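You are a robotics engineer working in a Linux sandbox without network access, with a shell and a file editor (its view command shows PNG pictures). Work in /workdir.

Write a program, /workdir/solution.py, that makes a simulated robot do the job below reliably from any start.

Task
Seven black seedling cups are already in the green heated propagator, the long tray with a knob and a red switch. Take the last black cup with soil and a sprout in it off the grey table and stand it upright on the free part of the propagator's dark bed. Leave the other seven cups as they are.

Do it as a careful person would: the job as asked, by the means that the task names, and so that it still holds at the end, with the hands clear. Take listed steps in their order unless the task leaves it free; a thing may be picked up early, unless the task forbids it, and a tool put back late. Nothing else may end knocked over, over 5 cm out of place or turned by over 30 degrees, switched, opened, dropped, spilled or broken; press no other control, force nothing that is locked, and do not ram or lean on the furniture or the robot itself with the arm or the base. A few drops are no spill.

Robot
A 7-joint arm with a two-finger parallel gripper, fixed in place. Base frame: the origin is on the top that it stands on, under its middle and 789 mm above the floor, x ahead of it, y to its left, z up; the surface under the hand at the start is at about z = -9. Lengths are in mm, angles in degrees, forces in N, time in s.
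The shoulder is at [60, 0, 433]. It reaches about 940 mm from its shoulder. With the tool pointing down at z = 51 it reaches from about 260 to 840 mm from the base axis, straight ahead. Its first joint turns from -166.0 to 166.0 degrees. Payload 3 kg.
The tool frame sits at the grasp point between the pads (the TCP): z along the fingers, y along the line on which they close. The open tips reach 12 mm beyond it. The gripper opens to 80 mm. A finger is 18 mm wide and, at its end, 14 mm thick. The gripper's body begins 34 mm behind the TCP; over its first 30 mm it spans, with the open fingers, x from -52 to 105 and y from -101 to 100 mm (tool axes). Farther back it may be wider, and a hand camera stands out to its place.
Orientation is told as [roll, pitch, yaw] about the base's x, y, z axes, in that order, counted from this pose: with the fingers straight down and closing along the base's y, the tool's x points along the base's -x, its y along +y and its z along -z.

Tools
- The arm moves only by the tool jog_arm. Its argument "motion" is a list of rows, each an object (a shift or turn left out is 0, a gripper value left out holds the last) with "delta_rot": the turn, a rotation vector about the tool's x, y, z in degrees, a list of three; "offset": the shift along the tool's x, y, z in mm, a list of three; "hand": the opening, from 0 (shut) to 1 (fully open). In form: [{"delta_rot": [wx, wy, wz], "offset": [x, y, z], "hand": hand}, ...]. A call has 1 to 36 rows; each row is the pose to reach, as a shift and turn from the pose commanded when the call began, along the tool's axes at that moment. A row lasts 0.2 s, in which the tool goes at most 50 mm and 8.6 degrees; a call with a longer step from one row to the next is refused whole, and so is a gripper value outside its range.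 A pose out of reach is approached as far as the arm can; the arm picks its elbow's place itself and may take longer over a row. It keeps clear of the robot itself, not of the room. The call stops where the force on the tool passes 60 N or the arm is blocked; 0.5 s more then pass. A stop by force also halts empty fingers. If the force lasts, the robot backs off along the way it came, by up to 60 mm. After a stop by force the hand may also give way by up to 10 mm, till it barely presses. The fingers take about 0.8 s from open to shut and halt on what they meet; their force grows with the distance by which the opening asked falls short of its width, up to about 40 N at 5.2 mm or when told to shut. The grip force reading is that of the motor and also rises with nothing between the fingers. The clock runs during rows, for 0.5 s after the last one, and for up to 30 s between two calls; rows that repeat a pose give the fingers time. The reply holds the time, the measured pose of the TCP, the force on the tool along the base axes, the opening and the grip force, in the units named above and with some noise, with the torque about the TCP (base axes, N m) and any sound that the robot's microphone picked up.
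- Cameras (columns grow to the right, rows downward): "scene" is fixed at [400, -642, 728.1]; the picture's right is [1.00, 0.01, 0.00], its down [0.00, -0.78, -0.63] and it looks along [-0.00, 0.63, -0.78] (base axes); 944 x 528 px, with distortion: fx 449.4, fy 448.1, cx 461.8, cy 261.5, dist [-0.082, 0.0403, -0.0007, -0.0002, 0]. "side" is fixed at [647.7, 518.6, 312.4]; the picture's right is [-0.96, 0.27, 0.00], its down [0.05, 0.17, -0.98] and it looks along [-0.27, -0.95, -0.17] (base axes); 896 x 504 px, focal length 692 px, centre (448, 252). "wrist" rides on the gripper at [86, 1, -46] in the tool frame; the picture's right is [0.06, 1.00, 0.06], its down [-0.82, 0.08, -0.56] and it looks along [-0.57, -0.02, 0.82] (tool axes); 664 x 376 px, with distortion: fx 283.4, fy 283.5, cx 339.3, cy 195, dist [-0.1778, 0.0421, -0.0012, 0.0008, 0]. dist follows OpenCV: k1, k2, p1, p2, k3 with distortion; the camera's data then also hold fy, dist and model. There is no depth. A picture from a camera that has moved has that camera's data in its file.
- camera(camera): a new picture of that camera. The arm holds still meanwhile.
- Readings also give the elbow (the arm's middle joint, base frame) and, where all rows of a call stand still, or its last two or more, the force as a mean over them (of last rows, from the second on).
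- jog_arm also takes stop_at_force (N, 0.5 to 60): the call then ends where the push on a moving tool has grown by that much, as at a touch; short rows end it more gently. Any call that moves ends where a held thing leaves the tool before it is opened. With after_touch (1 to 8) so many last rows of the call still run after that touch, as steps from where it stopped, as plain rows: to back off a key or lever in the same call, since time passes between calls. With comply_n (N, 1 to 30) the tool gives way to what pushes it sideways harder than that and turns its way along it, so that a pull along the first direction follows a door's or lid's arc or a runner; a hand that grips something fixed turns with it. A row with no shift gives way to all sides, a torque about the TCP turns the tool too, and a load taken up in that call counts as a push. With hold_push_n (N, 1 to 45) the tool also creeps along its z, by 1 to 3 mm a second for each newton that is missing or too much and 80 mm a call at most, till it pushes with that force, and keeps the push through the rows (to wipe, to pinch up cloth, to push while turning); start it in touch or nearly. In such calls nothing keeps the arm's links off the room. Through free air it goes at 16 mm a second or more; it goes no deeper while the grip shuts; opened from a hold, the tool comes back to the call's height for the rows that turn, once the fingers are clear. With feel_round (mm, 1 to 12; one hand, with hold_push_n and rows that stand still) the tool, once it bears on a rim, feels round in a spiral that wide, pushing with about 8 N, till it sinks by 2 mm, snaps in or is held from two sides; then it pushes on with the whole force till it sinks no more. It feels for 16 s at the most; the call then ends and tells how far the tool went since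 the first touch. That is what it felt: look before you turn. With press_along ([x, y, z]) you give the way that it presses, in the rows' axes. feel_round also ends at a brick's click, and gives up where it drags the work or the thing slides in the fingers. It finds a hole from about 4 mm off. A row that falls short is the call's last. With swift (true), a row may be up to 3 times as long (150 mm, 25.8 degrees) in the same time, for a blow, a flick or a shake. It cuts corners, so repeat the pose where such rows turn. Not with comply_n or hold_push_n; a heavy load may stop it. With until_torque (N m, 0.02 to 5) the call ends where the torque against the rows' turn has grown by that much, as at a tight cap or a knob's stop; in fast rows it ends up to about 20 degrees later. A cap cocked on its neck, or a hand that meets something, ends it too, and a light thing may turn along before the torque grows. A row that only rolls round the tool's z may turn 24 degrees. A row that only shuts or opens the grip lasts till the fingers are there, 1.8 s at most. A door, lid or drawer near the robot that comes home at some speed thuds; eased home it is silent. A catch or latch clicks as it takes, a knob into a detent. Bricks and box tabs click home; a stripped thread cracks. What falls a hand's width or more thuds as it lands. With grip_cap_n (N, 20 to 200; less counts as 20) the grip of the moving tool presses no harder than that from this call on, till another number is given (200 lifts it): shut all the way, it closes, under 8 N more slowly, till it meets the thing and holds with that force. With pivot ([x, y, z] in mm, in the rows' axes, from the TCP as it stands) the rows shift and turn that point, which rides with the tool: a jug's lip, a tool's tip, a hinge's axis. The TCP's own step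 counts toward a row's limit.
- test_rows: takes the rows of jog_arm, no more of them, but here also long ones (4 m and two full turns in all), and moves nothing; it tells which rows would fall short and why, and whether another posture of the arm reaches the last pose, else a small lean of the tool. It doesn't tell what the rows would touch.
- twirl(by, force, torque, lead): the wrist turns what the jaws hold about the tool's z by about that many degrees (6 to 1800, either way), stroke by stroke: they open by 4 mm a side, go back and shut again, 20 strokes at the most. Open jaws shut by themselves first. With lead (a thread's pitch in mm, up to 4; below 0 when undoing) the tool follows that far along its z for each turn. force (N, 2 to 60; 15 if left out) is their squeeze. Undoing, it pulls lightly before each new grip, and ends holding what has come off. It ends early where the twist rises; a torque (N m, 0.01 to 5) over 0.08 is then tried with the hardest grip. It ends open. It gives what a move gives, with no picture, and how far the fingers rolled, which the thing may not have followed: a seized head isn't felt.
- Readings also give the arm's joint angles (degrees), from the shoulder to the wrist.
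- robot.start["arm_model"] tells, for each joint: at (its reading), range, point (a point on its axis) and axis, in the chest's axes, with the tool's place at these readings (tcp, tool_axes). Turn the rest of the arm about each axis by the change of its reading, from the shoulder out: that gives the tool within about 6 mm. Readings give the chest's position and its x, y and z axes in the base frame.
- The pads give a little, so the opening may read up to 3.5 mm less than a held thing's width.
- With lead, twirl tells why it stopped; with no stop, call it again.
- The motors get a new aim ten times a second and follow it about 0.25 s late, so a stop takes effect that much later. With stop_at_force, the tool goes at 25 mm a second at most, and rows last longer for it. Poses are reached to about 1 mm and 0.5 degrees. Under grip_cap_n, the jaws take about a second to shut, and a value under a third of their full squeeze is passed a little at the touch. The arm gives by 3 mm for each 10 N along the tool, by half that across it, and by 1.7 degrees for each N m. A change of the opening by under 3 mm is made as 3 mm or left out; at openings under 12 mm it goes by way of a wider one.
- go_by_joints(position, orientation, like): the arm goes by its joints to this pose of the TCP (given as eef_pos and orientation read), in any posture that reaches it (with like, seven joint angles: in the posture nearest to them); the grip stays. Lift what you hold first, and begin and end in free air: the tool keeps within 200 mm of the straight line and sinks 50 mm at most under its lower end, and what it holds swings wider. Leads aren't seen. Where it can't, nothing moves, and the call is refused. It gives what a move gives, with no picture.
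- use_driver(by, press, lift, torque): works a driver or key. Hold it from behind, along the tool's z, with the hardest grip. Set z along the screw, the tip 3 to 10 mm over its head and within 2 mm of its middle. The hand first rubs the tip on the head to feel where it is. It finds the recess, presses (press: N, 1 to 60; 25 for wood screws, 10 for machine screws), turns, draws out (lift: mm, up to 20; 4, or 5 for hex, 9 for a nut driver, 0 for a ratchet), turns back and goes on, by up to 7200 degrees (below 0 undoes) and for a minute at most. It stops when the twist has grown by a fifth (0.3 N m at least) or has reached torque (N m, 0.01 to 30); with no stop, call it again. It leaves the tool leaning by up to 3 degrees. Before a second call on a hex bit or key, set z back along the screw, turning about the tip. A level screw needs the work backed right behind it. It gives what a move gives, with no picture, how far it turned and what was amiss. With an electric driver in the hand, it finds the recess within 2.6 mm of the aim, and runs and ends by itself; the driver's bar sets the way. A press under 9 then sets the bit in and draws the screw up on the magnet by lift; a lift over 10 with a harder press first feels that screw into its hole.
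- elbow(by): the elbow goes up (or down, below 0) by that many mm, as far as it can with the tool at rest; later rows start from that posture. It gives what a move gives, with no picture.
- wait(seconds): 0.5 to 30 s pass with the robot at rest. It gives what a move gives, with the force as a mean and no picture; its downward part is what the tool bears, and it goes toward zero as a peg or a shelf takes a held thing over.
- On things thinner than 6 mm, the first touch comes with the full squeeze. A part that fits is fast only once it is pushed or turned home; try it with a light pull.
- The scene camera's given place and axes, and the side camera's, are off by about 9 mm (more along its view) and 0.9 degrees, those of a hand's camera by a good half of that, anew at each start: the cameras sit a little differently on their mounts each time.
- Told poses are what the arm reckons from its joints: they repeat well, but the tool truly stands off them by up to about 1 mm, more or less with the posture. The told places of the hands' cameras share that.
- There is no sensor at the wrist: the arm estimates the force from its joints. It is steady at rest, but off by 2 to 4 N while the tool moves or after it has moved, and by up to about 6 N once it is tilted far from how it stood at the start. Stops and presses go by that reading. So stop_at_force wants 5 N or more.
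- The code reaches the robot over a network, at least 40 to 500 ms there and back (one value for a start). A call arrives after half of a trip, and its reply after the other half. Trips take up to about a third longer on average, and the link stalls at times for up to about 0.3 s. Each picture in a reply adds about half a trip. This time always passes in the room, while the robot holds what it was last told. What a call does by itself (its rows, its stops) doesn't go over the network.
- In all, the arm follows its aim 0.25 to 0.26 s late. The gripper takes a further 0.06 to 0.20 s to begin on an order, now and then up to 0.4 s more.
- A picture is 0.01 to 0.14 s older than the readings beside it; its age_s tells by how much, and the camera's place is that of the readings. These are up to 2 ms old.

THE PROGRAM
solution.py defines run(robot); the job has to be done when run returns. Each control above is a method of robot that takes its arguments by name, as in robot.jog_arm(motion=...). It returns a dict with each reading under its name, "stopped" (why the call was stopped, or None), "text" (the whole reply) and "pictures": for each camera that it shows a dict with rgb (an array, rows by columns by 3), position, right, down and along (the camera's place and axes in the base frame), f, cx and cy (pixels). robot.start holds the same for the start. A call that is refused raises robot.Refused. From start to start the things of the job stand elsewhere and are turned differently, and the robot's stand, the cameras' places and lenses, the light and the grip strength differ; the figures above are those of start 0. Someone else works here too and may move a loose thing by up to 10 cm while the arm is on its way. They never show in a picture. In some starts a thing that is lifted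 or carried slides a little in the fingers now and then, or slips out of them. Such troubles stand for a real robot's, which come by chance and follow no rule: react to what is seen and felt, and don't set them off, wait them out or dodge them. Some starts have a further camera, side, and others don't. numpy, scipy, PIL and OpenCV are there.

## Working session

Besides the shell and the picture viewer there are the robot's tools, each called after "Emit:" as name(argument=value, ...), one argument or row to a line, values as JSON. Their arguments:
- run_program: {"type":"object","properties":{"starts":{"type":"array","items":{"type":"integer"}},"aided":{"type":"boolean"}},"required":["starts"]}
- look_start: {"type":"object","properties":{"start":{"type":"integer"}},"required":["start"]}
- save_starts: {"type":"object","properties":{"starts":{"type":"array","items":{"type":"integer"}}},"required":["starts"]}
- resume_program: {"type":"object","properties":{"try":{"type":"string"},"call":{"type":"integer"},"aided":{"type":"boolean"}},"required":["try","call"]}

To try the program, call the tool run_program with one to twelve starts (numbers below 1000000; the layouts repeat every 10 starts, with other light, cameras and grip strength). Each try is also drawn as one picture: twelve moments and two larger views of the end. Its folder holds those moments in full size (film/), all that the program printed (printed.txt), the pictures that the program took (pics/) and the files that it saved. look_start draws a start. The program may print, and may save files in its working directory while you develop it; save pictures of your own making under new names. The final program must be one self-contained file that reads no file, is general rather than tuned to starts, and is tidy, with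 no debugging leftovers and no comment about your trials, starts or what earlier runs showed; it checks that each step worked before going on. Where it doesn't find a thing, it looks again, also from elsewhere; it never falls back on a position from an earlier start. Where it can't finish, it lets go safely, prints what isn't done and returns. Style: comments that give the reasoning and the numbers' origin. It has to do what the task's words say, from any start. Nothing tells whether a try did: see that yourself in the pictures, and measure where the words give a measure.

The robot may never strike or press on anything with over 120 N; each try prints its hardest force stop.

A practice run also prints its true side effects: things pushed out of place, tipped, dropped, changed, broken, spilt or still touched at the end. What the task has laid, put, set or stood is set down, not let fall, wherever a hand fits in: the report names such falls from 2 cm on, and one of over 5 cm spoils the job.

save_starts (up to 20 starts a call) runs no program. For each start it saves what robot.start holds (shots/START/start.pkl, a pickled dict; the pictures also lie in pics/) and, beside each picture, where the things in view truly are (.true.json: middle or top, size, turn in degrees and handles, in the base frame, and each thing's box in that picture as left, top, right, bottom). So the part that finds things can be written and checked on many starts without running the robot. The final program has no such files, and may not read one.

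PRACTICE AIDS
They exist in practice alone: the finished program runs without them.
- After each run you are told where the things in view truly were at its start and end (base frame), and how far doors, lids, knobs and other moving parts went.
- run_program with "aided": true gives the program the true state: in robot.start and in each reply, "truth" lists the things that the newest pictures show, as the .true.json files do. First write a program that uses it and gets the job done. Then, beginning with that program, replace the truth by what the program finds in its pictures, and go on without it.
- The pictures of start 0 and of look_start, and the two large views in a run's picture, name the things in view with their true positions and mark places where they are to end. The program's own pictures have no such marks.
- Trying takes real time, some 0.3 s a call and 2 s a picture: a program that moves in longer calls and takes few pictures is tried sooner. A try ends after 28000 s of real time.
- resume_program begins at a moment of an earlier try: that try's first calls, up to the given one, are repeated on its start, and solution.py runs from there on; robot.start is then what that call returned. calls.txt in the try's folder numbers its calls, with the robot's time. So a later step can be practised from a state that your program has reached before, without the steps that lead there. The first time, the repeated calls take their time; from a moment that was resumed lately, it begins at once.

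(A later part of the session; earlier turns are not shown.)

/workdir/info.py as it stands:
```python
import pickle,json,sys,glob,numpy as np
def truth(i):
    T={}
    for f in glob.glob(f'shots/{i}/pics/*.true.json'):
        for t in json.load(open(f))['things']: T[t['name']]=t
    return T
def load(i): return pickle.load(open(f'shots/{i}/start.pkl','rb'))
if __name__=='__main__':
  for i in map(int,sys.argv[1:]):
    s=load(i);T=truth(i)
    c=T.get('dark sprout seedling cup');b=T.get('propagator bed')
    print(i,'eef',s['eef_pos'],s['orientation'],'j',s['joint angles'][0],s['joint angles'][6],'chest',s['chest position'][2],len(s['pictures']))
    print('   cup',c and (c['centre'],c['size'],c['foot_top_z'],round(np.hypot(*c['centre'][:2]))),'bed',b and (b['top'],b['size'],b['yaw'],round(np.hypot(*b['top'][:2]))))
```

View /workdir/pics/m_wrist0.png

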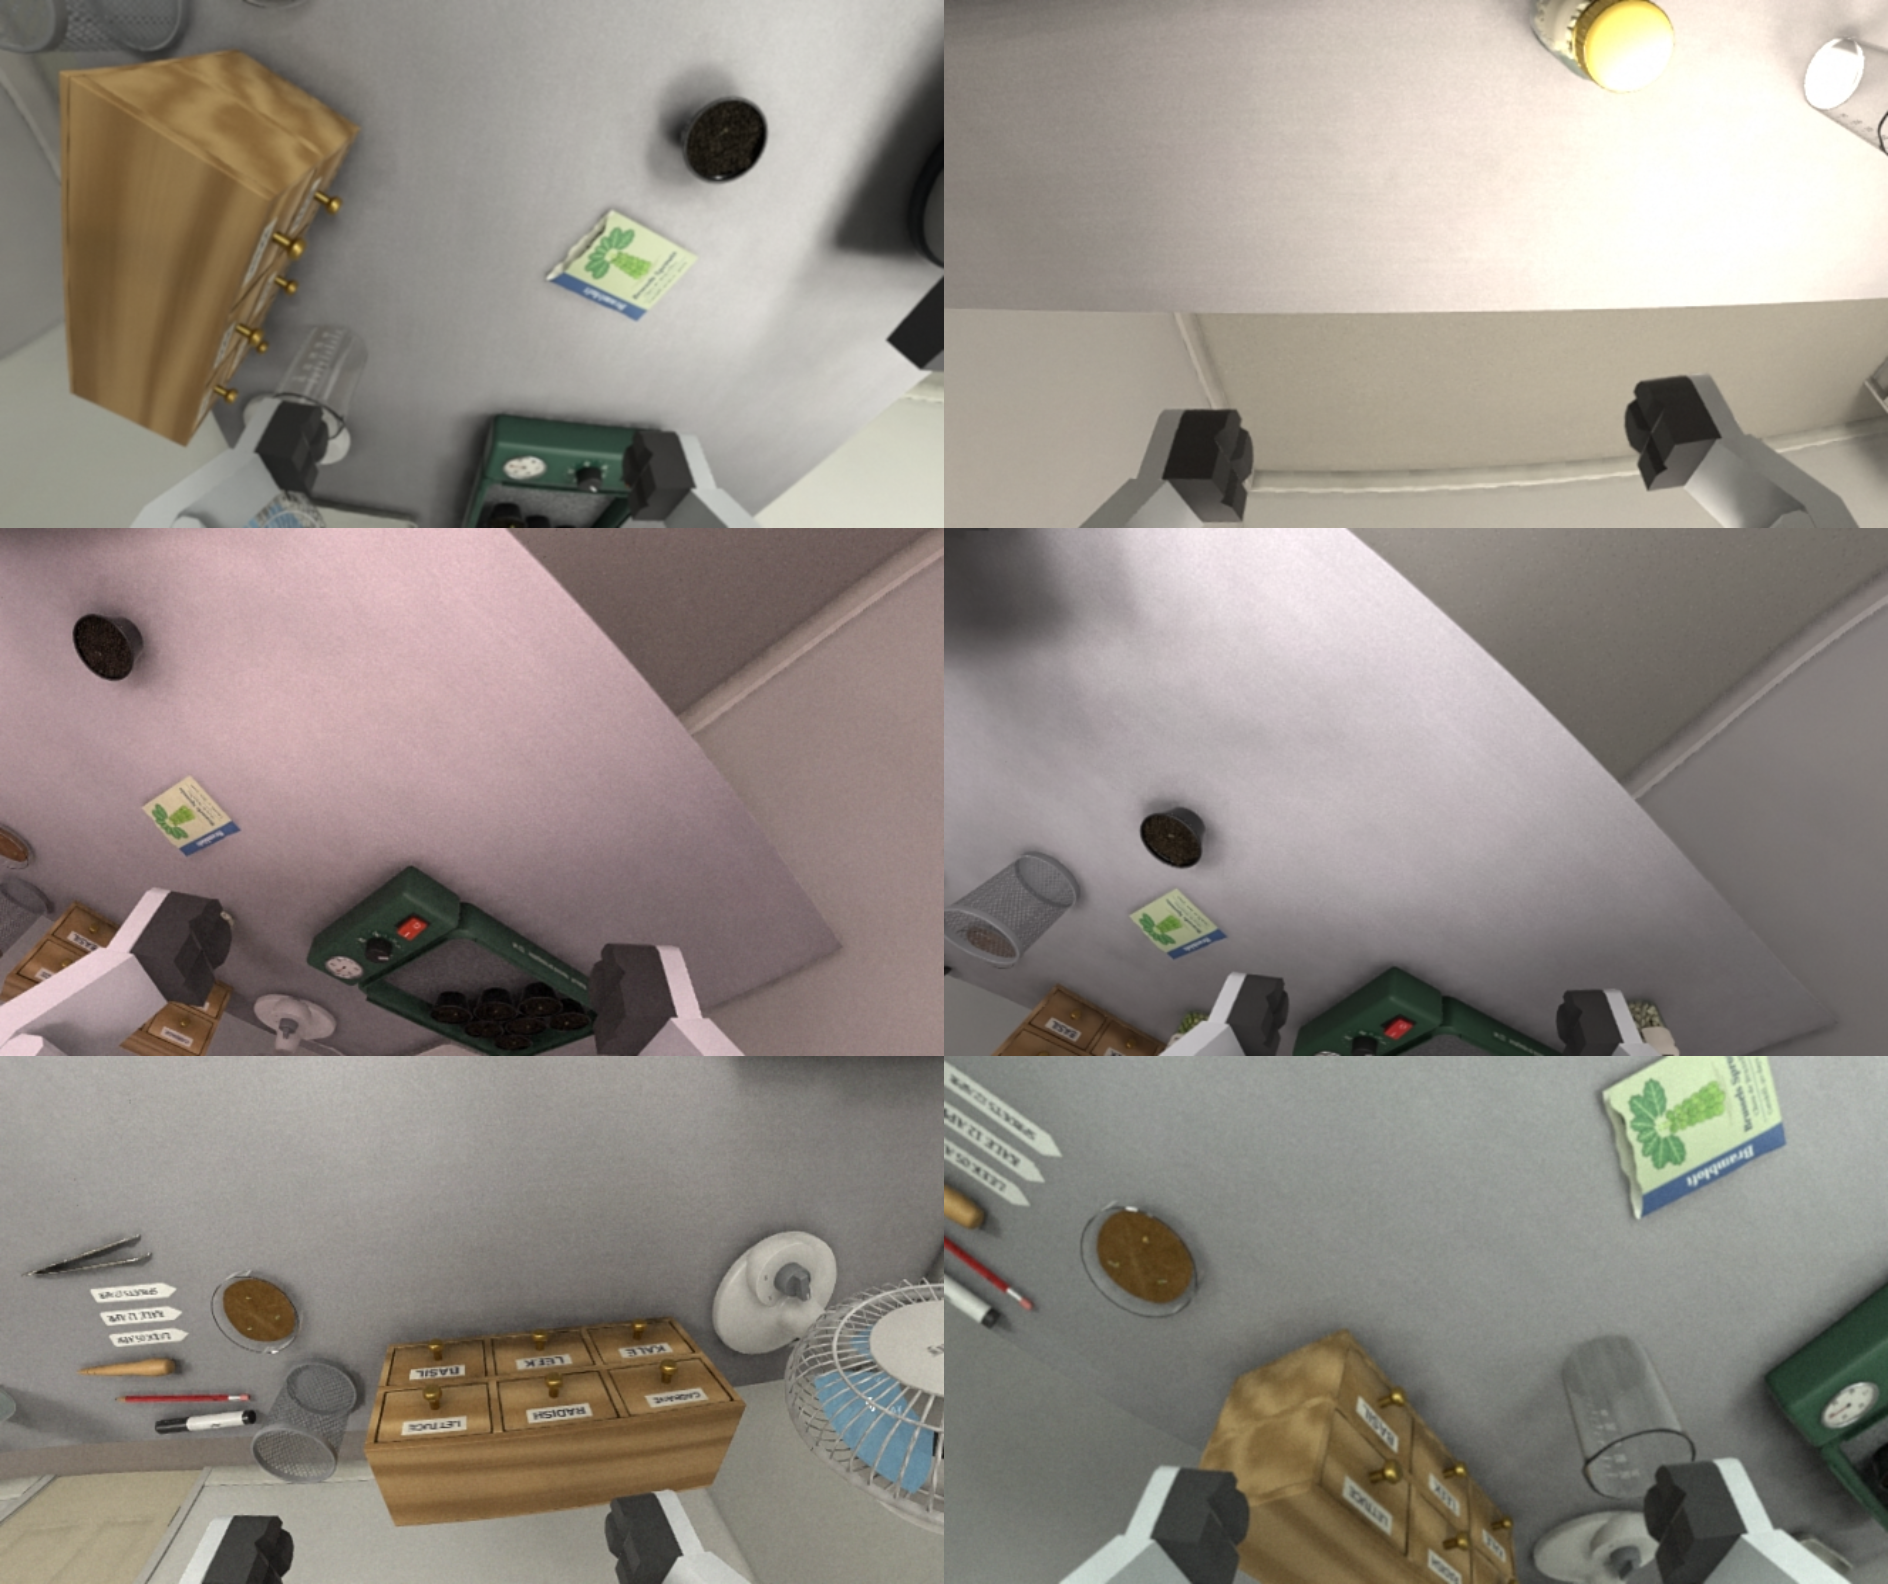

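View /workdir/pics/m_side0.png

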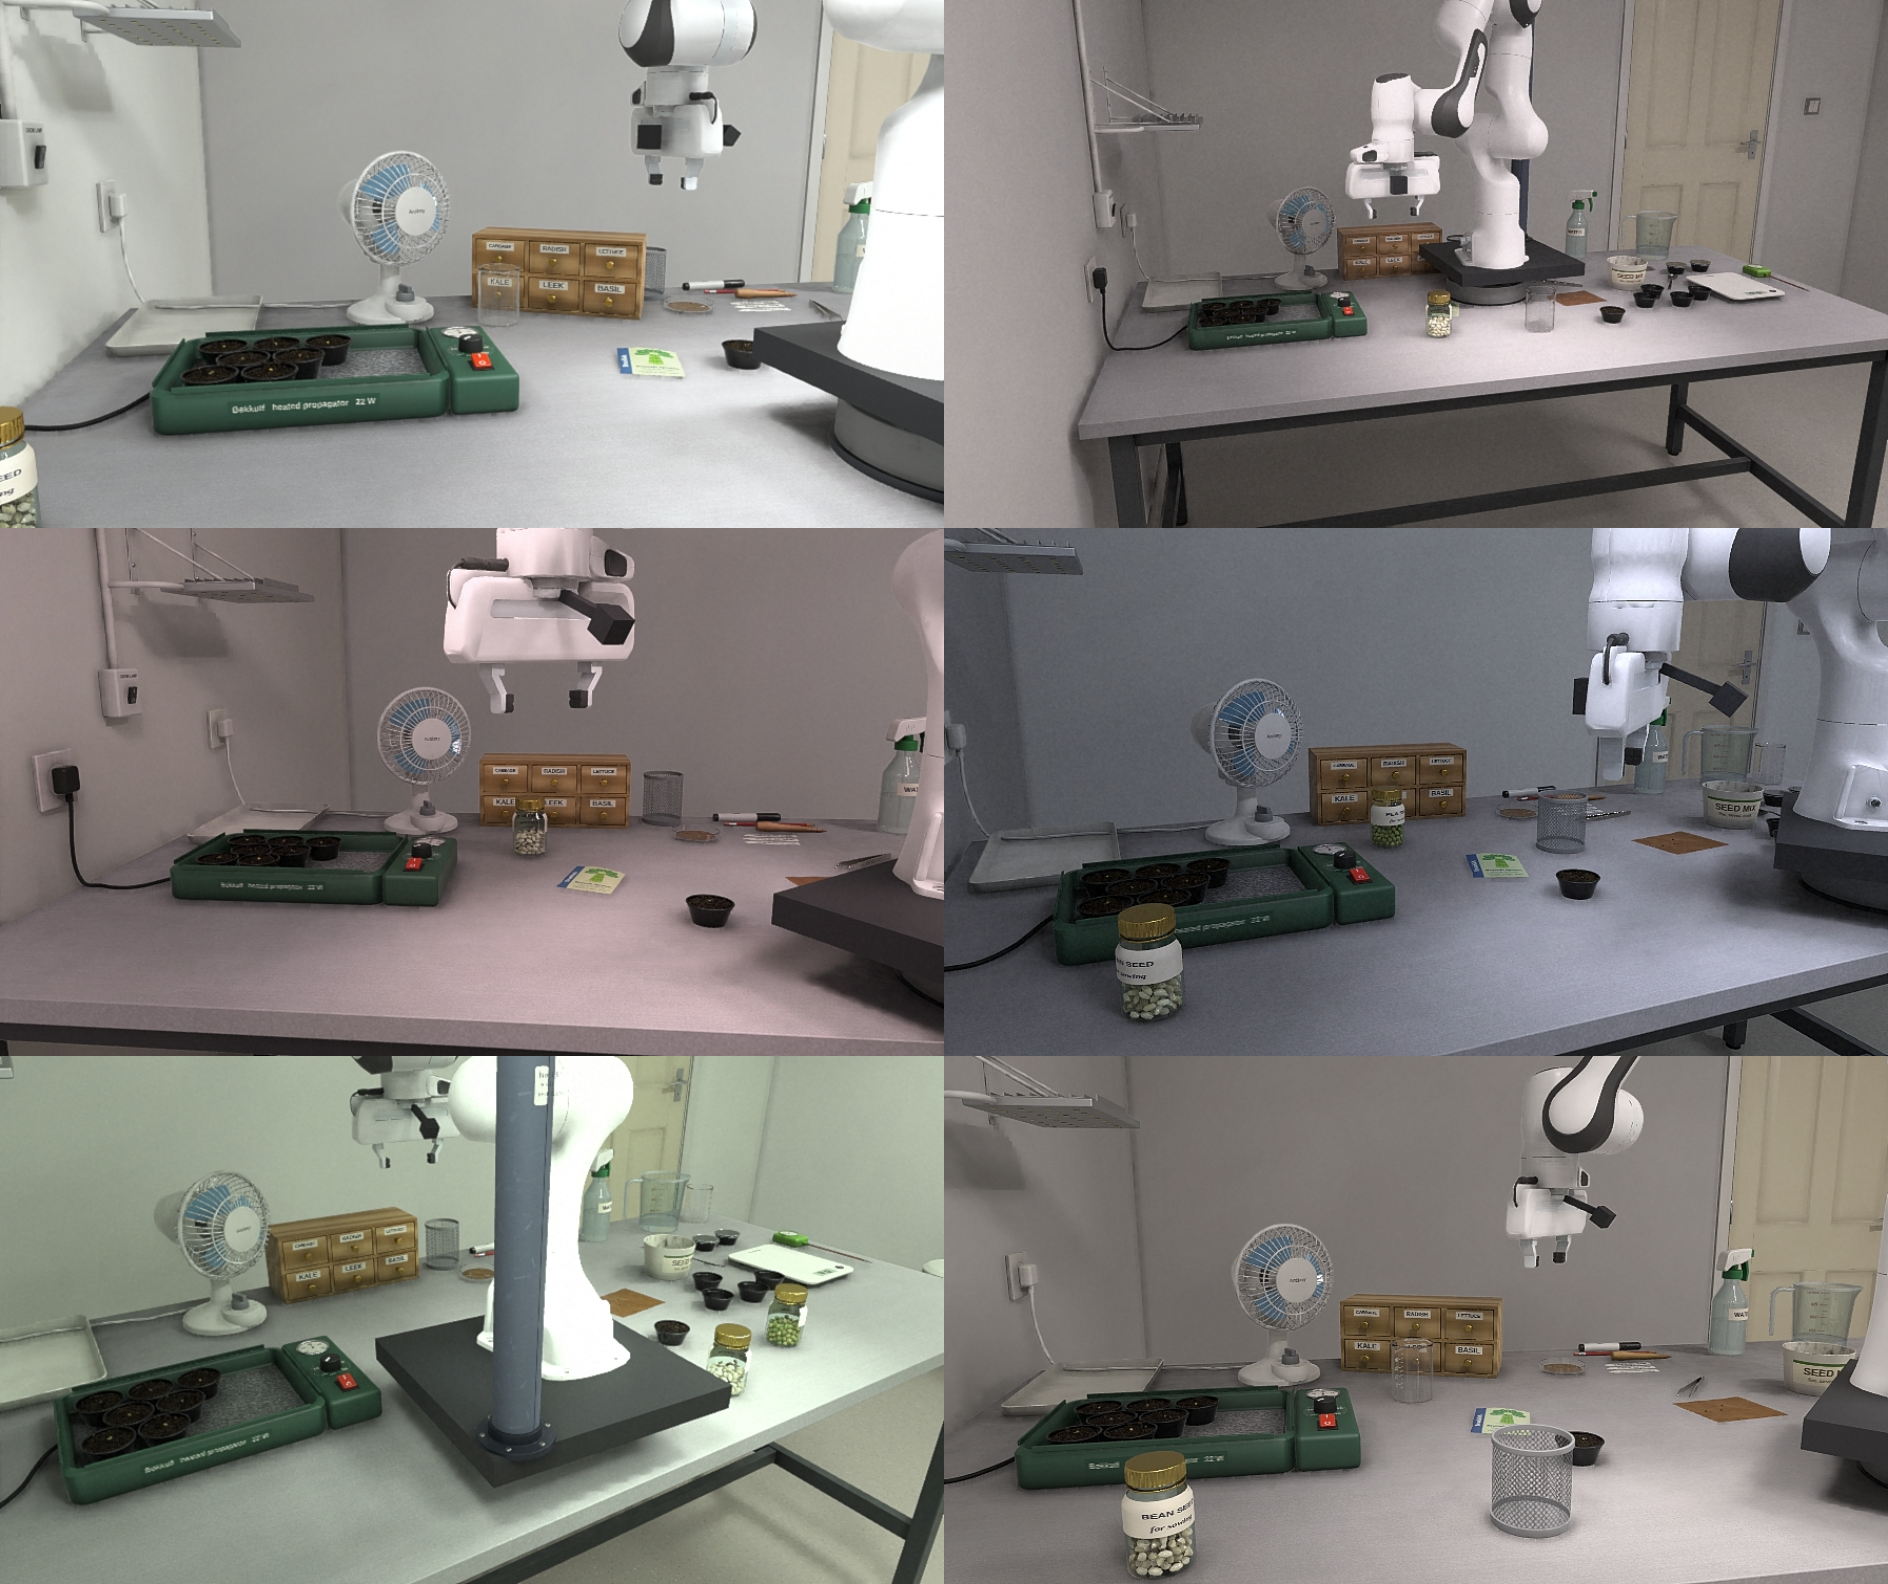

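```bash
cd /workdir; python3 -c "
from info import *
seen=set()
for i in range(20):
    T=truth(i)
    for n in T:
        if n not in seen and 'drawer' not in n and 'label' not in n and 'paper' not in n:
            seen.add(n);print(i,T[n])
for i in range(20):
    T=truth(i);b=T['propagator bed'];a=np.radians(b['yaw']);Rm=np.array([[np.cos(a),np.sin(a)],[-np.sin(a),np.cos(a)]])
    loc=lambda p:np.round(Rm@(np.array(p[:2])-b['top'][:2])).astype(int).tolist()
    c=T['dark sprout seedling cup']['centre']
    print(i,'robot',loc([0,0]),{n.replace('dark sprout seedling ',''):(loc(t['centre']),round(np.hypot(t['centre'][0]-c[0],t['centre'][1]-c[1]))) for n,t in T.items() if any(k in n for k in ['cup','seed jar','pen pot','beaker','heated','switch','thermostat']) or n=='desk fan'})
"
```

```text
0 {'name': 'dark sprout seedling cup', 'centre': [19.0, -311.0, 5.0], 'size': [62.0, 62.0, 29.0], 'yaw': -16.0, 'tilt': 0, 'foot_top_z': [-9.0, 20.0], 'box': [228, 350, 265, 384]}
0 {'name': 'propagator bed', 'top': [605.0, -358.0, 13.0], 'size': [270.0, 170.0], 'yaw': 175.0}
0 {'name': 'seed packet', 'centre': [145.0, -347.0, -5.0], 'corners': [[160.0, -414.0, -3.0], [203.0, -320.0, -7.0], [126.0, -284.0, -7.0], [88.0, -373.0, -4.0]], 'top_z': 2.0, 'own_corners': [[203.0, -320.0, -7.0], [126.0, -284.0, -7.0], [88.0, -373.0, -4.0], [160.0, -414.0, -3.0]], 'lies_open': 1.0, 'box': [280, 360, 354, 433]}
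0 {'name': 'seed chest', 'centre': [135.0, -696.0, 59.0], 'size': [300.0, 110.0, 137.0], 'yaw': 148.0, 'tilt': 0, 'foot_top_z': [-9.0, 128.0], 'box': [157, 523, 187, 530]}
0 {'name': 'petri dish', 'centre': [-91.0, -622.0, -2.0], 'size': [88.0, 88.0, 14.0], 'yaw': 175.0, 'tilt': 0, 'foot_top_z': [-9.0, 5.0]}
0 {'name': 'lab beaker', 'centre': [275.0, -621.0, 38.0], 'size': [75.0, 71.0, 95.0], 'yaw': -92.0, 'tilt': 0, 'foot_top_z': [-9.0, 86.0]}
0 {'name': 'pen pot', 'centre': [-62.0, -732.0, 38.0], 'size': [76.0, 76.0, 95.0], 'yaw': -167.0, 'tilt': 0, 'foot_top_z': [-9.0, 86.0]}
1 {'name': 'jar lid', 'centre': [264.0, -234.0, 91.0], 'size': [51.0, 51.0, 15.0], 'yaw': -109.0, 'tilt': 0, 'foot_top_z': [83.0, 98.0], 'box': [464, 123, 508, 165]}
1 {'name': 'propagator switch', 'centre': [188.0, -431.0, 50.0], 'handles': [[180.0, -430.0, 55.0]], 'moves': 'turns', 'axis': [-0.07, -1.0, 0.0], 'pivot': [188.0, -431.0, 50.0], 'now': -12.0, 'shut_open': [-12.0, 12.0], 'box': [353, 260, 380, 284]}
1 {'name': 'bean seed jar', 'centre': [264.0, -234.0, 46.0], 'size': [60.0, 60.0, 98.0], 'yaw': -109.0, 'tilt': 0, 'foot_top_z': [-3.0, 95.0], 'box': [463, 147, 510, 199]}
1 {'name': 'thermostat dial', 'centre': [125.0, -426.0, 54.0], 'handles': [[125.0, -426.0, 56.0]], 'moves': 'turns', 'axis': [0.0, 0.0, -1.0], 'pivot': [125.0, -426.0, 46.0], 'now': 0.0, 'shut_open': [0.0, 270.0], 'box': [310, 236, 339, 265]}
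1 {'name': 'heated propagator', 'centre': [102.0, -585.0, 24.0], 'size': [400.0, 220.0, 55.0], 'yaw': 86.0, 'tilt': 0, 'foot_top_z': [-3.0, 51.0], 'box': [106, 191, 418, 569]}
1 {'name': 'seedling cup', 'centre': [152.0, -669.0, 33.0], 'size': [62.0, 62.0, 29.0], 'yaw': 86.0, 'tilt': 0, 'foot_top_z': [19.0, 48.0], 'box': [225, 416, 282, 475]}
4 {'name': 'desk fan vanes', 'centre': [536.0, 341.0, 188.0], 'moves': 'turns', 'axis': [0.86, 0.52, 0.0], 'pivot': [559.0, 355.0, 188.0], 'now': 0.0, 'shut_open': [0.0, 180.0], 'box': [128, 521, 260, 560]}
4 {'name': 'desk fan speed dial', 'centre': [527.0, 336.0, 45.0], 'handles': [[527.0, 336.0, 44.0]], 'moves': 'turns', 'axis': [0.0, 0.0, -1.0], 'pivot': [527.0, 336.0, 34.0], 'now': 0.0, 'shut_open': [0.0, 120.0], 'box': [236, 537, 259, 559]}
4 {'name': 'desk fan', 'centre': [581.0, 368.0, 141.0], 'size': [192.0, 199.0, 287.0], 'yaw': -59.0, 'tilt': 0, 'foot_top_z': [-2.0, 285.0], 'handles': [[567.0, 360.0, 98.0]], 'box': [104, 497, 294, 562]}
5 {'name': 'tweezer arm', 'centre': [390.0, -209.0, 3.0], 'moves': 'turns', 'axis': [0.0, 0.0, 1.0], 'pivot': [388.0, -274.0, 2.0], 'now': -0.0, 'shut_open': [0.0, 8.0], 'box': [331, 264, 385, 270]}
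5 {'name': 'tweezers', 'centre': [380.0, -218.0, 3.0], 'size': [140.0, 12.0, 9.0], 'yaw': 93.0, 'tilt': 0, 'foot_top_z': [-2.0, 7.0], 'box': [329, 269, 392, 274]}
7 {'name': 'propagator pointer', 'centre': [327.0, -244.0, 45.0], 'moves': 'turns', 'axis': [0.0, 0.0, -1.0], 'pivot': [329.0, -242.0, 44.0], 'now': 0.0, 'shut_open': [-125.0, 125.0]}
7 {'name': 'pea seed jar', 'centre': [438.0, 31.0, 45.0], 'size': [60.0, 60.0, 98.0], 'yaw': 121.0, 'tilt': 0, 'foot_top_z': [-4.0, 94.0], 'box': [554, 257, 591, 299]}
19 {'name': 'dibber', 'centre': [507.0, -404.0, 1.0], 'size': [21.0, 21.0, 135.0], 'yaw': -64.0, 'tilt': 86, 'foot_top_z': [-15.0, 17.0], 'box': [701, 274, 744, 283]}
19 {'name': 'soil tub', 'centre': [205.0, -346.0, 31.0], 'size': [110.0, 107.0, 75.0], 'yaw': -112.0, 'tilt': 0, 'foot_top_z': [-6.0, 69.0], 'box': [809, 306, 879, 359]}
19 {'name': 'pencil', 'centre': [587.0, -385.0, -2.0], 'size': [178.0, 8.0, 8.0], 'yaw': -135.0, 'tilt': 0, 'foot_top_z': [-6.0, 2.0], 'box': [666, 268, 725, 274]}
0 robot [634, -304] {'cup': ([588, 4], 0), 'lab beaker': ([306, 291], 402), 'pen pot': ([632, 431], 429)}
1 robot [617, 142] {'cup': ([840, -151], 0), 'propagator switch': ([200, -75], 644), 'bean seed jar': ([402, -137], 438), 'thermostat dial': ([200, -12], 654), 'heated propagator': ([40, 0], 814), 'seedling cup': ([-40, -56], 885), 'lab beaker': ([646, -153], 193)}
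2 robot [885, -298] {'cup': ([603, -130], 0), 'propagator switch': ([199, -76], 408)}
3 robot [938, -270] {'cup': ([510, -119], 0), 'propagator switch': ([200, -75], 313), 'thermostat dial': ([201, -12], 327)}
4 robot [460, -220] {'cup': ([780, -140], 0), 'pen pot': ([635, 427], 585), 'desk fan': ([123, 379], 837)}
5 robot [945, -269] {'cup': ([516, -126], 0), 'lab beaker': ([355, 192], 356)}
6 robot [943, -268] {'cup': ([602, -140], 0), 'pen pot': ([648, 448], 589)}
7 robot [602, 139] {'cup': ([702, -277], 0), 'thermostat dial': ([199, -14], 567), 'propagator switch': ([199, -77], 541), 'heated propagator': ([39, -1], 718), 'seedling cup': ([-105, 56], 873), 'pea seed jar': ([325, -202], 384)}
8 robot [896, -244] {'cup': ([548, -189], 0), 'thermostat dial': ([200, -11], 391), 'propagator switch': ([199, -74], 368), 'heated propagator': ([39, 1], 544)}
9 robot [923, -264] {'cup': ([566, 54], 0), 'propagator switch': ([200, -75], 388), 'thermostat dial': ([200, -11], 372)}
10 robot [634, -304] {'cup': ([588, 4], 0), 'thermostat dial': ([200, -13], 388), 'lab beaker': ([306, 291], 402), 'propagator switch': ([199, -76], 397), 'desk fan': ([123, 378], 597), 'heated propagator': ([39, -1], 549)}
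11 robot [617, 142] {'cup': ([840, -151], 0), 'bean seed jar': ([402, -137], 438), 'propagator switch': ([200, -75], 644), 'thermostat dial': ([200, -12], 654), 'heated propagator': ([40, 0], 814)}
12 robot [885, -298] {'cup': ([603, -130], 0), 'bean seed jar': ([358, 185], 399), 'thermostat dial': ([199, -13], 420), 'propagator switch': ([199, -76], 408)}
13 robot [938, -270] {'cup': ([510, -119], 0), 'propagator switch': ([200, -75], 313), 'thermostat dial': ([201, -12], 327)}
14 robot [460, -220] {'cup': ([780, -140], 0), 'thermostat dial': ([200, -12], 594), 'propagator switch': ([200, -75], 583), 'seedling cup': ([-105, -56], 889), 'heated propagator': ([40, 0], 753), 'desk fan': ([123, 379], 837)}
15 robot [945, -269] {'cup': ([516, -126], 0), 'pen pot': ([401, -275], 188), 'propagator switch': ([201, -75], 319), 'thermostat dial': ([200, -12], 336)}
16 robot [943, -268] {'cup': ([602, -140], 0), 'bean seed jar': ([573, -286], 149), 'thermostat dial': ([199, -11], 423), 'propagator switch': ([200, -74], 408)}
17 robot [602, 139] {'cup': ([702, -277], 0), 'pea seed jar': ([325, -202], 384), 'propagator switch': ([199, -77], 541), 'thermostat dial': ([199, -14], 567), 'pen pot': ([550, -221], 161), 'heated propagator': ([39, -1], 718), 'seedling cup': ([25, 55], 754)}
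18 robot [896, -244] {'cup': ([548, -189], 0), 'thermostat dial': ([200, -11], 391), 'propagator switch': ([200, -73], 367)}
19 robot [923, -264] {'cup': ([566, 54], 0), 'pen pot': ([614, 434], 383)}
```

Emit:
look_start(
  start=5,
)

```text
time: 0.0
eef_pos: [559.0, 10.2, 235.2]
orientation: [0.0, 0.1, 0.0]
ft_force: [0.0, 0.0, 0.0]
ft_torque: [0.0, 0.0, 0.0]
grip_width: 80.0
grip_force: 0.1
joint angles: [0.5, 11.0, 0.7, 137.7, -0.3, 31.4, 1.4]
elbow: [200.9, 1.9, 727.1]
chest position: [-0.1, 0.1, 432.9]
chest axes: [[1.0, -0.0004, 0.0], [0.0004, 1.0, 0.0], [0.0, 0.0, 1.0]]
pictures: runs/002_start5/pics/000_scene.png, runs/002_start5/pics/000_wrist.png, runs/002_start5/pics/000_side.png
```

```bash
cd /workdir; cat > solution.py <<'E'
import numpy as np, pickle
from scipy.spatial.transform import Rotation as Rot
DOWN=np.diag([-1.,1,-1])
def frame(head,tilt):
    # head: azimuth of the tool's x
    return Rot.from_euler('z',head+180,degrees=True).as_matrix()@Rot.from_euler('y',tilt,degrees=True).as_matrix()@DOWN
class Arm:
    def __init__(s,robot):
        s.r=robot;s.last=robot.start
    @property
    def p(s): return np.array(s.last['eef_pos'])
    @property
    def R(s): return Rot.from_euler('xyz',s.last['orientation'],degrees=True).as_matrix()@DOWN
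    def state(s):
        p=s.p;R=s.R
        az=np.degrees(np.arctan2(p[1],p[0]-60));head=np.degrees(np.arctan2(R[1,0],R[0,0]))
        rel=(head-180-az+110)%360-110
        return np.array([np.hypot(p[0]-60,p[1]),az,p[2],rel,np.degrees(np.arcsin(R[2,0]))])
    def pose(s,q):
        a=np.radians(q[1]);return np.array([60+q[0]*np.cos(a),q[0]*np.sin(a),q[2]]),frame(q[1]+180+q[3],q[4])
    def rows(s,poses):
        p,R=s.p,s.R
        return [dict(offset=(R.T@(a-p)).tolist(),delta_rot=Rot.from_matrix(R.T@b).as_rotvec(degrees=True).tolist()) for a,b in poses]
    def go(s,p,rel,tilt,step=35,**kw):
        q0=s.state();q1=np.array([np.hypot(p[0]-60,p[1]),np.degrees(np.arctan2(p[1],p[0]-60)),p[2],rel,tilt])
        n=1
        while True:
            P=[s.pose(q0+(q1-q0)*k/n) for k in range(n+1)]
            if all(np.linalg.norm(a[0]-b[0])<=step and np.degrees(Rot.from_matrix(a[1].T@b[1]).magnitude())<7 for a,b in zip(P,P[1:])):break
            n+=1
        P=P[1:]
        for k in range(0,len(P),22):
            rows=s.rows(P[k:k+22])
            t=s.r.test_rows(motion=rows);print('TEST',t)
            s.last=s.r.jog_arm(motion=rows,**kw)
            print('GO',np.round(p),rel,tilt,s.last['text'].replace('\n',' | '),list(s.last['pictures']))
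            if s.last['stopped']:break
    def hand(s,h,n=1,**kw):
        s.last=s.r.jog_arm(motion=[dict(hand=h)]*n,**kw);print('HAND',h,s.last['text'].replace('\n',' | '))
def run(robot):
    T={t['name']:t for t in robot.start['truth']}
    c=T['dark sprout seedling cup'];b=T['propagator bed']
    A=Arm(robot)
    top=np.array([*c['centre'][:2],c['foot_top_z'][1]])
    tilt=28
    A.go(top+[0,0,200],0,tilt);robot.camera(camera='wrist')
    A.go(top+[0,0,40],0,tilt);robot.camera(camera='wrist')
    A.go(top+[0,0,-5],0,tilt,step=10);robot.camera(camera='wrist');robot.camera(camera='side')
    for w in [68,64,61,58]:
        A.hand(w/80,3,grip_cap_n=20)
    robot.camera(camera='wrist')
    A.go(top+[0,0,140],0,tilt,step=20);robot.camera(camera='wrist');robot.camera(camera='side')
    a=np.radians(b['yaw']);ex=np.array([np.cos(a),np.sin(a),0]);ey=np.array([-np.sin(a),np.cos(a),0])
    g=np.array(b['top'])+90*ex-25*ey+[0,0,24]
    d=(g-[60,0,0]);d[2]=0;d/=np.linalg.norm(d)
    A.go(g-d*200+[0,0,130],180,tilt);robot.camera(camera='wrist');robot.camera(camera='side')
    A.go(g+[0,0,60],180,tilt);robot.camera(camera='wrist');robot.camera(camera='side')
    A.go(g+[0,0,8],180,tilt,step=8);robot.camera(camera='wrist');robot.camera(camera='side')
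    A.go(g+[0,0,-4],180,tilt,step=1,stop_at_force=6);robot.camera(camera='wrist');robot.camera(camera='side')
    A.hand(74/80,3)
    A.go(g+[0,0,60],180,tilt,step=8);r=robot.camera(camera='wrist');print(r)
    A.go(g-d*200+[0,0,160],180,tilt)
E
```

```text
(no output)
```

Emit:
run_program(
  starts=[5],
  aided=true,
)

```text
start 5: the program ran to its end; ended at 34 s after 43 calls; force stops 0; side effects: none; picture: runs/003_start5/film.png
truly, at the start (base frame, mm): dark sprout seedling cup middle [393.0, 223.0, 13.0], turned 12.0 degrees; propagator bed top [832.0, 522.0, 20.0], turned -132.0 degrees; lettuce drawer middle [761.0, -82.0, 92.0], slid to 0.0 (shut 0.0, open 83.0); seed packet middle [546.0, 160.0, 2.0], its own corners [[560.0, 223.0, 0.0], [485.0, 183.0, 0.0], [533.0, 100.0, 4.0], [609.0, 132.0, 4.0]], 100% lying open; lab beaker middle [737.0, 130.0, 46.0], turned 89.0 degrees; basil drawer middle [761.0, -82.0, 27.0], slid to 0.0 (shut 0.0, open 83.0); damp paper round middle [625.0, -194.0, 3.0], its own corners [[623.0, -156.0, 3.0], [587.0, -196.0, 3.0], [627.0, -231.0, 3.0], [663.0, -192.0, 3.0]], 100% lying open; petri dish middle [625.0, -194.0, 5.0], turned -132.0 degrees; radish drawer middle [848.0, -38.0, 92.0], slid to 0.0 (shut 0.0, open 83.0); seed chest middle [850.0, -41.0, 67.0], turned -153.0 degrees; leek drawer middle [848.0, -38.0, 27.0], slid to 0.0 (shut 0.0, open 83.0); tweezer arm middle [390.0, -209.0, 3.0], turned to -0.0 degrees (shut 0.0, open 8.0); sprouts plant label middle [512.0, -267.0, -1.0], turned -134.0 degrees; tweezers middle [380.0, -218.0, 3.0], turned 93.0 degrees; damp paper towel middle [302.0, -123.0, -1.0], its own corners [[296.0, -44.0, -1.0], [221.0, -148.0, -1.0], [306.0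, -204.0, -1.0], [382.0, -98.0, -1.0]], 100% lying open; kale plant label middle [528.0, -289.0, -1.0], turned -133.0 degrees
truly, at the end (base frame, mm): dark sprout seedling cup middle [754.0, 473.0, 35.0], turned -165.0 degrees; propagator bed top [832.0, 522.0, 20.0], turned -132.0 degrees; propagator switch middle [642.0, 423.0, 52.0], turned to -12.0 degrees (shut -12.0, open 12.0); thermostat dial middle [689.0, 381.0, 55.0], turned to 0.0 degrees (shut 0.0, open 270.0); propagator pointer middle [749.0, 327.0, 47.0], turned to 0.0 degrees (shut -125.0, open 125.0); seed packet middle [546.0, 160.0, 2.0], its own corners [[560.0, 223.0, 0.0], [485.0, 183.0, 0.0], [533.0, 100.0, 4.0], [609.0, 132.0, 4.0]], 100% lying open; pen pot middle [359.0, 408.0, 44.0], turned 29.0 degrees; heated propagator middle [805.0, 492.0, 25.0], turned -132.0 degrees; lab beaker middle [737.0, 130.0, 46.0], turned 89.0 degrees; seedling cup middle [856.0, 466.0, 35.0], turned -132.0 degrees; seedling cup middle [839.0, 529.0, 35.0], turned -132.0 degrees; jar lid middle [580.0, 697.0, 92.0], turned -95.0 degrees; seedling cup middle [818.0, 588.0, 35.0], turned -132.0 degrees; bean seed jar middle [580.0, 697.0, 47.0], turned -95.0 degrees; seedling cup middle [900.0, 515.0, 35.0], turned -132.0 degrees; seedling cup middle [882.0, 577.0, 35.0], turned -132.0 degrees
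truly, parts that move: lettuce drawer slides from 0 (shut) to 83 (open) mm: 0 at the start, 0 to 0 on the way, 0 at the end; basil drawer slides from 0 (shut) to 83 (open) mm: 0 at the start, 0 to 0 on the way, 0 at the end; radish drawer slides from 0 (shut) to 83 (open) mm: 0 at the start, 0 to 0 on the way, 0 at the end; leek drawer slides from 0 (shut) to 83 (open) mm: 0 at the start, 0 to 0 on the way, 0 at the end; tweezer arm turns from 0 (shut) to 8 (open) degrees: -0 at the start, -0 to -0 on the way, -0 at the end; propagator switch turns from -12 (shut) to 12 (open) degrees: -12 at the start, -12 to -12 on the way, -12 at the end; thermostat dial turns from 0 (shut) to 270 (open) degrees: 0 at the start, 0 to 0 on the way, 0 at the end; propagator pointer turns from -125 (shut) to 125 (open) degrees: 0 at the start, 0 to 0 on the way, 0 at the end
rmostat dial', 'centre': [689.0, 381.0, 55.0], 'handles': [[689.0, 381.0, 57.0]], 'moves': 'turns', 'axis': [0.0, 0.0, -1.0], 'pivot': [689.0, 381.0, 47.0], 'now': 0.0, 'shut_open': [0.0, 270.0]}, {'name': 'seedling cup', 'centre': [839.0, 529.0, 35.0], 'size': [62.0, 62.0, 29.0], 'yaw': -132.0, 'tilt': 0, 'foot_top_z': [20.0, 49.0]}, {'name': 'seedling cup', 'centre': [856.0, 466.0, 35.0], 'size': [62.0, 62.0, 29.0], 'yaw': -132.0, 'tilt': 0, 'foot_top_z': [20.0, 49.0]}, {'name': 'propagator switch', 'centre': [642.0, 423.0, 52.0], 'handles': [[648.0, 418.0, 57.0]], 'moves': 'turns', 'axis': [0.67, 0.74, 0.0], 'pivot': [642.0, 423.0, 52.0], 'now': -12.0, 'shut_open': [-12.0, 12.0]}, {'name': 'seedling cup', 'centre': [818.0, 588.0, 35.0], 'size': [62.0, 62.0, 29.0], 'yaw': -132.0, 'tilt': 0, 'foot_top_z': [20.0, 49.0]}, {'name': 'seedling cup', 'centre': [900.0, 515.0, 35.0], 'size': [62.0, 62.0, 29.0], 'yaw': -132.0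, 'tilt': 0, 'foot_top_z': [20.0, 49.0]}, {'name': 'seedling cup', 'centre': [882.0, 577.0, 35.0], 'size': [62.0, 62.0, 29.0], 'yaw': -132.0, 'tilt': 0, 'foot_top_z': [20.0, 49.0]}, {'name': 'seedling cup', 'centre': [861.0, 636.0, 35.0], 'size': [62.0, 62.0, 29.0], 'yaw': -132.0, 'tilt': 0, 'foot_top_z': [20.0, 49.0]}, {'name': 'seedling cup', 'centre': [943.0, 563.0, 35.0], 'size': [62.0, 62.0, 29.0], 'yaw': -132.0, 'tilt': 0, 'foot_top_z': [20.0, 49.0]}, {'name': 'jar lid', 'centre': [580.0, 697.0, 92.0], 'size': [51.0, 51.0, 15.0], 'yaw': -95.0, 'tilt': 0, 'foot_top_z': [85.0, 100.0]}, {'name': 'bean seed jar', 'centre': [580.0, 697.0, 47.0], 'size': [60.0, 60.0, 98.0], 'yaw': -95.0, 'tilt': 0, 'foot_top_z': [-2.0, 96.0]}, {'name': 'lab beaker', 'centre': [737.0, 130.0, 46.0], 'size': [75.0, 71.0, 95.0], 'yaw': 89.0, 'tilt': 0, 'foot_top_z': [-2.0, 93.0]}, {'name': 'desk fan speed dial', 'centre': [971.0, 192.0, 46.0], 'handles': [[971.0, 192.0, 44.0]], 'moves': 'turns', 'axis': [0.0, 0.0, -1.0], 'pivot': [971.0, 192.0, 34.0], 'now': 0.0, 'shut_open': [0.0, 120.0]}], 'pictures': {}}
GO [588. 359. 204.] 180 28 time: 33.9 | eef_pos: [587.1, 359.7, 203.8] | orientation: [0.0, 28.2, -146.0] | ft_force: [-1.3, -0.1, -0.1] | ft_torque: [0.01, -0.03, -0.11] | grip_width: 73.5 | grip_force: 0.0 | joint angles: [6.8, 34.6, 21.0, 117.4, -71.5, 6.2, -122.7] | elbow: [297.0, 58.0, 650.1] | joints allow a turn about the tool's z of: [350.0, -90.0] | chest position: [-0.1, 0.1, 432.9] | chest axes: [[1.0, 0.0, 0.0], [0.0, 1.0, 0.0], [0.0, 0.0, 1.0]] []
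```

```bash
cd /workdir; ls runs/003_start5 runs/003_start5/pics | head -70 | tr '\n' ' '; grep -v "^{" runs/003_start5/printed.txt | sed 's/| chest position.*//; s/| elbow.*//; s/ft_torque[^|]*|//' | cut -c1-330
```

```text
runs/003_start5: calls.txt film film.png pics printed.txt solution.py  runs/003_start5/pics: 000_scene.json 000_scene.png 000_side.json 000_side.png 000_wrist.json 000_wrist.png 003_wrist.json 003_wrist.png 006_wrist.json 006_wrist.png 010_wrist.json 010_wrist.png 011_side.json 011_side.png 017_wrist.json 017_wrist.png 020_wrist.json 020_wrist.png 021_side.json 021_side.png 027_wrist.json 027_wrist.png 028_side.json 028_side.png 031_wrist.json 031_wrist.png 032_side.json 032_side.png 036_wrist.json 036_wrist.png 037_side.json 037_side.png 040_wrist.json 040_wrist.png 041_side.json 041_side.png 046_wrist.json 046_wrist.png TEST {'stopped': None, 'text': 'every row is in reach', 'every row is in reach': '', 'truth': [{'name': 'dark sprout seedling cup', 'centre': [393.0, 223.0, 13.0], 'size': [62.0, 62.0, 29.0], 'yaw': 12.0, 'tilt': 0, 'foot_top_z': [-2.0, 27.0]}, {'name': 'propagator bed', 'top': [832.0, 522.0, 20.0], 'size': [270.0, 170.0], 'yaw'
GO [393. 223. 227.] 0 28 time: 2.5 | eef_pos: [392.3, 222.7, 226.5] | orientation: [-0.2, 28.1, 33.8] | ft_force: [0.8, -0.9, -0.9] |  grip_width: 80.0 | grip_force: 0.0 | joint angles: [17.4, 11.4, 16.4, 136.0, -3.6, 61.2, 2.9] 
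TEST {'stopped': None, 'text': 'every row is in reach', 'every row is in reach': '', 'truth': [{'name': 'dark sprout seedling cup', 'centre': [393.0, 223.0, 13.0], 'size': [62.0, 62.0, 29.0], 'yaw': 12.0, 'tilt': 0, 'foot_top_z': [-2.0, 27.0]}, {'name': 'propagator bed', 'top': [832.0, 522.0, 20.0], 'size': [270.0, 170.0], 'yaw'
GO [393. 223.  67.] 0 28 time: 4.2 | eef_pos: [393.2, 223.1, 66.9] | orientation: [0.1, 28.0, 33.9] | ft_force: [0.1, -0.5, 0.0] |  grip_width: 80.0 | grip_force: 0.1 | joint angles: [20.3, 35.9, 11.6, 131.0, -11.6, 42.4, 8.2] 
TEST {'stopped': None, 'text': 'every row is in reach', 'every row is in reach': '', 'truth': [{'name': 'dark sprout seedling cup', 'centre': [393.0, 223.0, 13.0], 'size': [62.0, 62.0, 29.0], 'yaw': 12.0, 'tilt': 0, 'foot_top_z': [-2.0, 27.0]}, {'name': 'propagator bed', 'top': [832.0, 522.0, 20.0], 'size': [270.0, 170.0], 'yaw'
GO [393. 223.  22.] 0 28 time: 5.9 | eef_pos: [393.0, 223.6, 22.4] | orientation: [0.1, 27.9, 33.9] | ft_force: [-0.8, -0.8, 0.1] |  grip_width: 80.0 | grip_force: 0.0 | joint angles: [21.7, 43.1, 9.9, 127.6, -13.2, 38.5, 9.2] 
HAND 0.85 time: 7.4 | eef_pos: [393.0, 223.7, 22.6] | orientation: [0.1, 27.8, 33.9] | ft_force: [-0.7, -0.8, 0.2] | mean force: [-0.68, -0.74, 0.09] |  grip_width: 68.0 | grip_force: 0.0 | joint angles: [21.7, 43.1, 9.9, 127.6, -13.2, 38.5, 9.2] 
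HAND 0.8 time: 8.5 | eef_pos: [393.0, 223.7, 22.5] | orientation: [0.1, 27.8, 33.9] | ft_force: [-0.7, -0.7, 0.1] | mean force: [-0.68, -0.74, 0.11] |  grip_width: 64.0 | grip_force: 0.0 | joint angles: [21.7, 43.1, 9.9, 127.6, -13.2, 38.5, 9.2] 
HAND 0.7625 time: 9.7 | eef_pos: [393.0, 223.7, 22.5] | orientation: [0.1, 27.8, 33.9] | ft_force: [-0.7, -0.6, 0.3] | mean force: [-0.68, -0.7, 0.21] |  grip_width: 61.5 | grip_force: 0.9 | joint angles: [21.7, 43.1, 9.9, 127.6, -13.2, 38.5, 9.2] 
HAND 0.725 time: 11.0 | eef_pos: [393.0, 223.7, 22.5] | orientation: [0.1, 27.8, 33.9] | ft_force: [-0.7, -0.8, 0.3] | mean force: [-0.66, -0.71, 0.31] |  grip_width: 59.6 | grip_force: 3.8 | joint angles: [21.7, 43.1, 9.9, 127.6, -13.2, 38.4, 9.2] 
TEST {'stopped': None, 'text': 'every row is in reach', 'every row is in reach': '', 'truth': [{'name': 'dark sprout seedling cup', 'centre': [393.0, 224.0, 13.0], 'size': [62.0, 62.0, 29.0], 'yaw': 12.0, 'tilt': 0, 'foot_top_z': [-2.0, 27.0]}, {'name': 'propagator bed', 'top': [832.0, 522.0, 20.0], 'size': [270.0, 170.0], 'yaw'
GO [393. 223. 167.] 0 28 time: 13.3 | eef_pos: [393.8, 223.0, 167.2] | orientation: [-0.2, 28.3, 33.7] | ft_force: [-0.3, 0.2, -1.7] |  grip_width: 59.6 | grip_force: 4.0 | joint angles: [18.0, 20.3, 15.2, 135.1, -6.7, 53.8, 5.2] 
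TEST {'stopped': None, 'text': 'every row is in reach', 'every row is in reach': '', 'truth': [{'name': 'dark sprout seedling cup', 'centre': [393.0, 223.0, 157.0], 'size': [62.0, 62.0, 29.0], 'yaw': 12.0, 'tilt': 0, 'foot_top_z': [143.0, 172.0]}, {'name': 'propagator bed', 'top': [832.0, 522.0, 20.0], 'size': [270.0, 170.0], 'y
GO [588. 359. 174.] 180 28 time: 18.6 | eef_pos: [557.6, 338.2, 173.4] | orientation: [-0.1, 28.2, -173.8] | ft_force: [-0.7, -1.1, -0.8] |  grip_width: 59.6 | grip_force: 3.9 | joint angles: [18.2, 31.7, 12.5, 120.3, -84.7, 16.2, -78.4] 
TEST {'stopped': None, 'text': 'every row is in reach', 'every row is in reach': '', 'truth': [{'name': 'dark sprout seedling cup', 'centre': [559.0, 339.0, 163.0], 'size': [62.0, 62.0, 29.0], 'yaw': 167.0, 'tilt': 1, 'foot_top_z': [148.0, 179.0]}, {'name': 'propagator bed', 'top': [832.0, 522.0, 20.0], 'size': [270.0, 170.0], '
GO [588. 359. 174.] 180 28 time: 20.0 | eef_pos: [589.0, 359.0, 173.6] | orientation: [-0.4, 28.0, -145.8] | ft_force: [-1.5, -0.2, -0.2] |  grip_width: 59.6 | grip_force: 4.7 | joint angles: [8.8, 38.9, 18.1, 114.2, -77.7, 4.5, -117.3] 
TEST {'stopped': None, 'text': 'every row is in reach', 'every row is in reach': '', 'truth': [{'name': 'dark sprout seedling cup', 'centre': [590.0, 361.0, 164.0], 'size': [62.0, 62.0, 29.0], 'yaw': -165.0, 'tilt': 1, 'foot_top_z': [149.0, 179.0]}, {'name': 'propagator bed', 'top': [832.0, 522.0, 20.0], 'size': [270.0, 170.0], 
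GO [753. 472. 104.] 180 28 time: 22.1 | eef_pos: [753.0, 471.0, 104.0] | orientation: [0.2, 28.0, -145.7] | ft_force: [-1.6, -1.8, -0.3] |  grip_width: 59.6 | grip_force: 4.0 | joint angles: [14.6, 79.2, 32.3, 56.3, -54.6, 27.5, -155.2] 
TEST {'stopped': None, 'text': 'every row is in reach', 'every row is in reach': '', 'truth': [{'name': 'dark sprout seedling cup', 'centre': [754.0, 472.0, 94.0], 'size': [62.0, 62.0, 29.0], 'yaw': -165.0, 'tilt': 1, 'foot_top_z': [79.0, 109.0]}, {'name': 'propagator bed', 'top': [832.0, 522.0, 20.0], 'size': [270.0, 170.0], 'y
GO [753. 472.  52.] 180 28 time: 24.3 | eef_pos: [753.1, 472.5, 53.0] | orientation: [0.3, 28.1, -145.6] | ft_force: [0.4, -0.8, -0.8] |  grip_width: 59.6 | grip_force: 4.4 | joint angles: [18.0, 88.5, 31.9, 45.5, -53.1, 27.0, -158.9] 
TEST {'stopped': None, 'text': 'every row is in reach', 'every row is in reach': '', 'truth': [{'name': 'dark sprout seedling cup', 'centre': [754.0, 473.0, 42.0], 'size': [62.0, 62.0, 29.0], 'yaw': -165.0, 'tilt': 1, 'foot_top_z': [27.0, 57.0]}, {'name': 'propagator bed', 'top': [832.0, 522.0, 20.0], 'size': [270.0, 170.0], 'ya
GO [753. 472.  40.] 180 28 time: 28.0 | eef_pos: [753.9, 472.4, 43.7] | orientation: [-0.2, 28.2, -145.8] | ft_force: [-0.4, -0.8, -0.5] |  grip_width: 59.6 | grip_force: 3.9 | joint angles: [18.8, 91.1, 32.6, 42.0, -52.0, 27.4, -160.9] 
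HAND 0.925 time: 29.5 | eef_pos: [753.0, 472.4, 43.2] | orientation: [-0.2, 28.2, -145.8] | ft_force: [0.8, -1.6, -0.6] | mean force: [0.38, -1.36, -0.57] |  grip_width: 73.5 | grip_force: 0.0 | joint angles: [18.6, 90.7, 32.4, 42.8, -52.3, 27.1, -160.4] 
TEST {'stopped': None, 'text': 'every row is in reach', 'every row is in reach': '', 'truth': [{'name': 'dark sprout seedling cup', 'centre': [754.0, 473.0, 35.0], 'size': [62.0, 62.0, 29.0], 'yaw': -165.0, 'tilt': 0, 'foot_top_z': [20.0, 49.0]}, {'name': 'propagator bed', 'top': [832.0, 522.0, 20.0], 'size': [270.0, 170.0], 'ya
GO [753. 472. 104.] 180 28 time: 31.7 | eef_pos: [754.0, 471.5, 104.3] | orientation: [0.0, 27.6, -145.8] | ft_force: [0.2, 0.5, -0.1] |  grip_width: 73.5 | grip_force: 0.0 | joint angles: [15.0, 79.3, 32.0, 55.6, -53.2, 28.0, -156.2] 
        [115, 120, 111],
        [111, 114, 111],
        ...,
        [ 66,  67,  65],
        [ 70,  72,  70],
        [ 71,  74,  70]],

       [[111, 115, 110],
        [114, 119, 114],
        [111, 115, 110],
        ...,
        [ 63,  67,  61],
        [ 66,  68,  65],
        [ 68,  68,  66]],

       [[112, 112, 110],
        [115, 117, 112],
        [112, 116, 110],
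        ...,
        [ 68,  70,  65],
        [ 66,  66,  63],
        [ 65,  65,  61]],

       ...,

       [[147, 154, 150],
        [152, 156, 152],
        [150, 157, 149],
        ...,
        [ 86,  87,  85],
        [ 89,  90,  86],
        [ 91,  93,  86]],

       [[155, 159, 155],
        [153, 158, 153],
        [153, 158, 151],
        ...,
        [ 86,  86,  83],
        [ 87,  87,  83],
        [ 90,  90,  85]],

       [[164, 168, 160],
        [156, 160, 153],
        [153, 155, 150],
        ...,
        [ 87,  87,  83],
        [ 86,  88,  83],
        [ 92,  91,  85]]], shape=(376, 664, 3), dtype=uint8)}}}
TEST {'stopped': None, 'text': 'every row is in reach', 'every row is in reach': '', 'truth': [{'name': 'dark sprout seedling cup', 'centre': [754.0, 473.0, 35.0], 'size': [62.0, 62.0, 29.0], 'yaw': -165.0, 'tilt': 0, 'foot_top_z': [20.0, 49.0]}, {'name': 'propagator bed', 'top': [832.0, 522.0, 20.0], 'size': [270.0, 170.0], 'ya
GO [588. 359. 204.] 180 28 time: 33.9 | eef_pos: [587.1, 359.7, 203.8] | orientation: [0.0, 28.2, -146.0] | ft_force: [-1.3, -0.1, -0.1] |  grip_width: 73.5 | grip_force: 0.0 | joint angles: [6.8, 34.6, 21.0, 117.4, -71.5, 6.2, -122.7] 
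```

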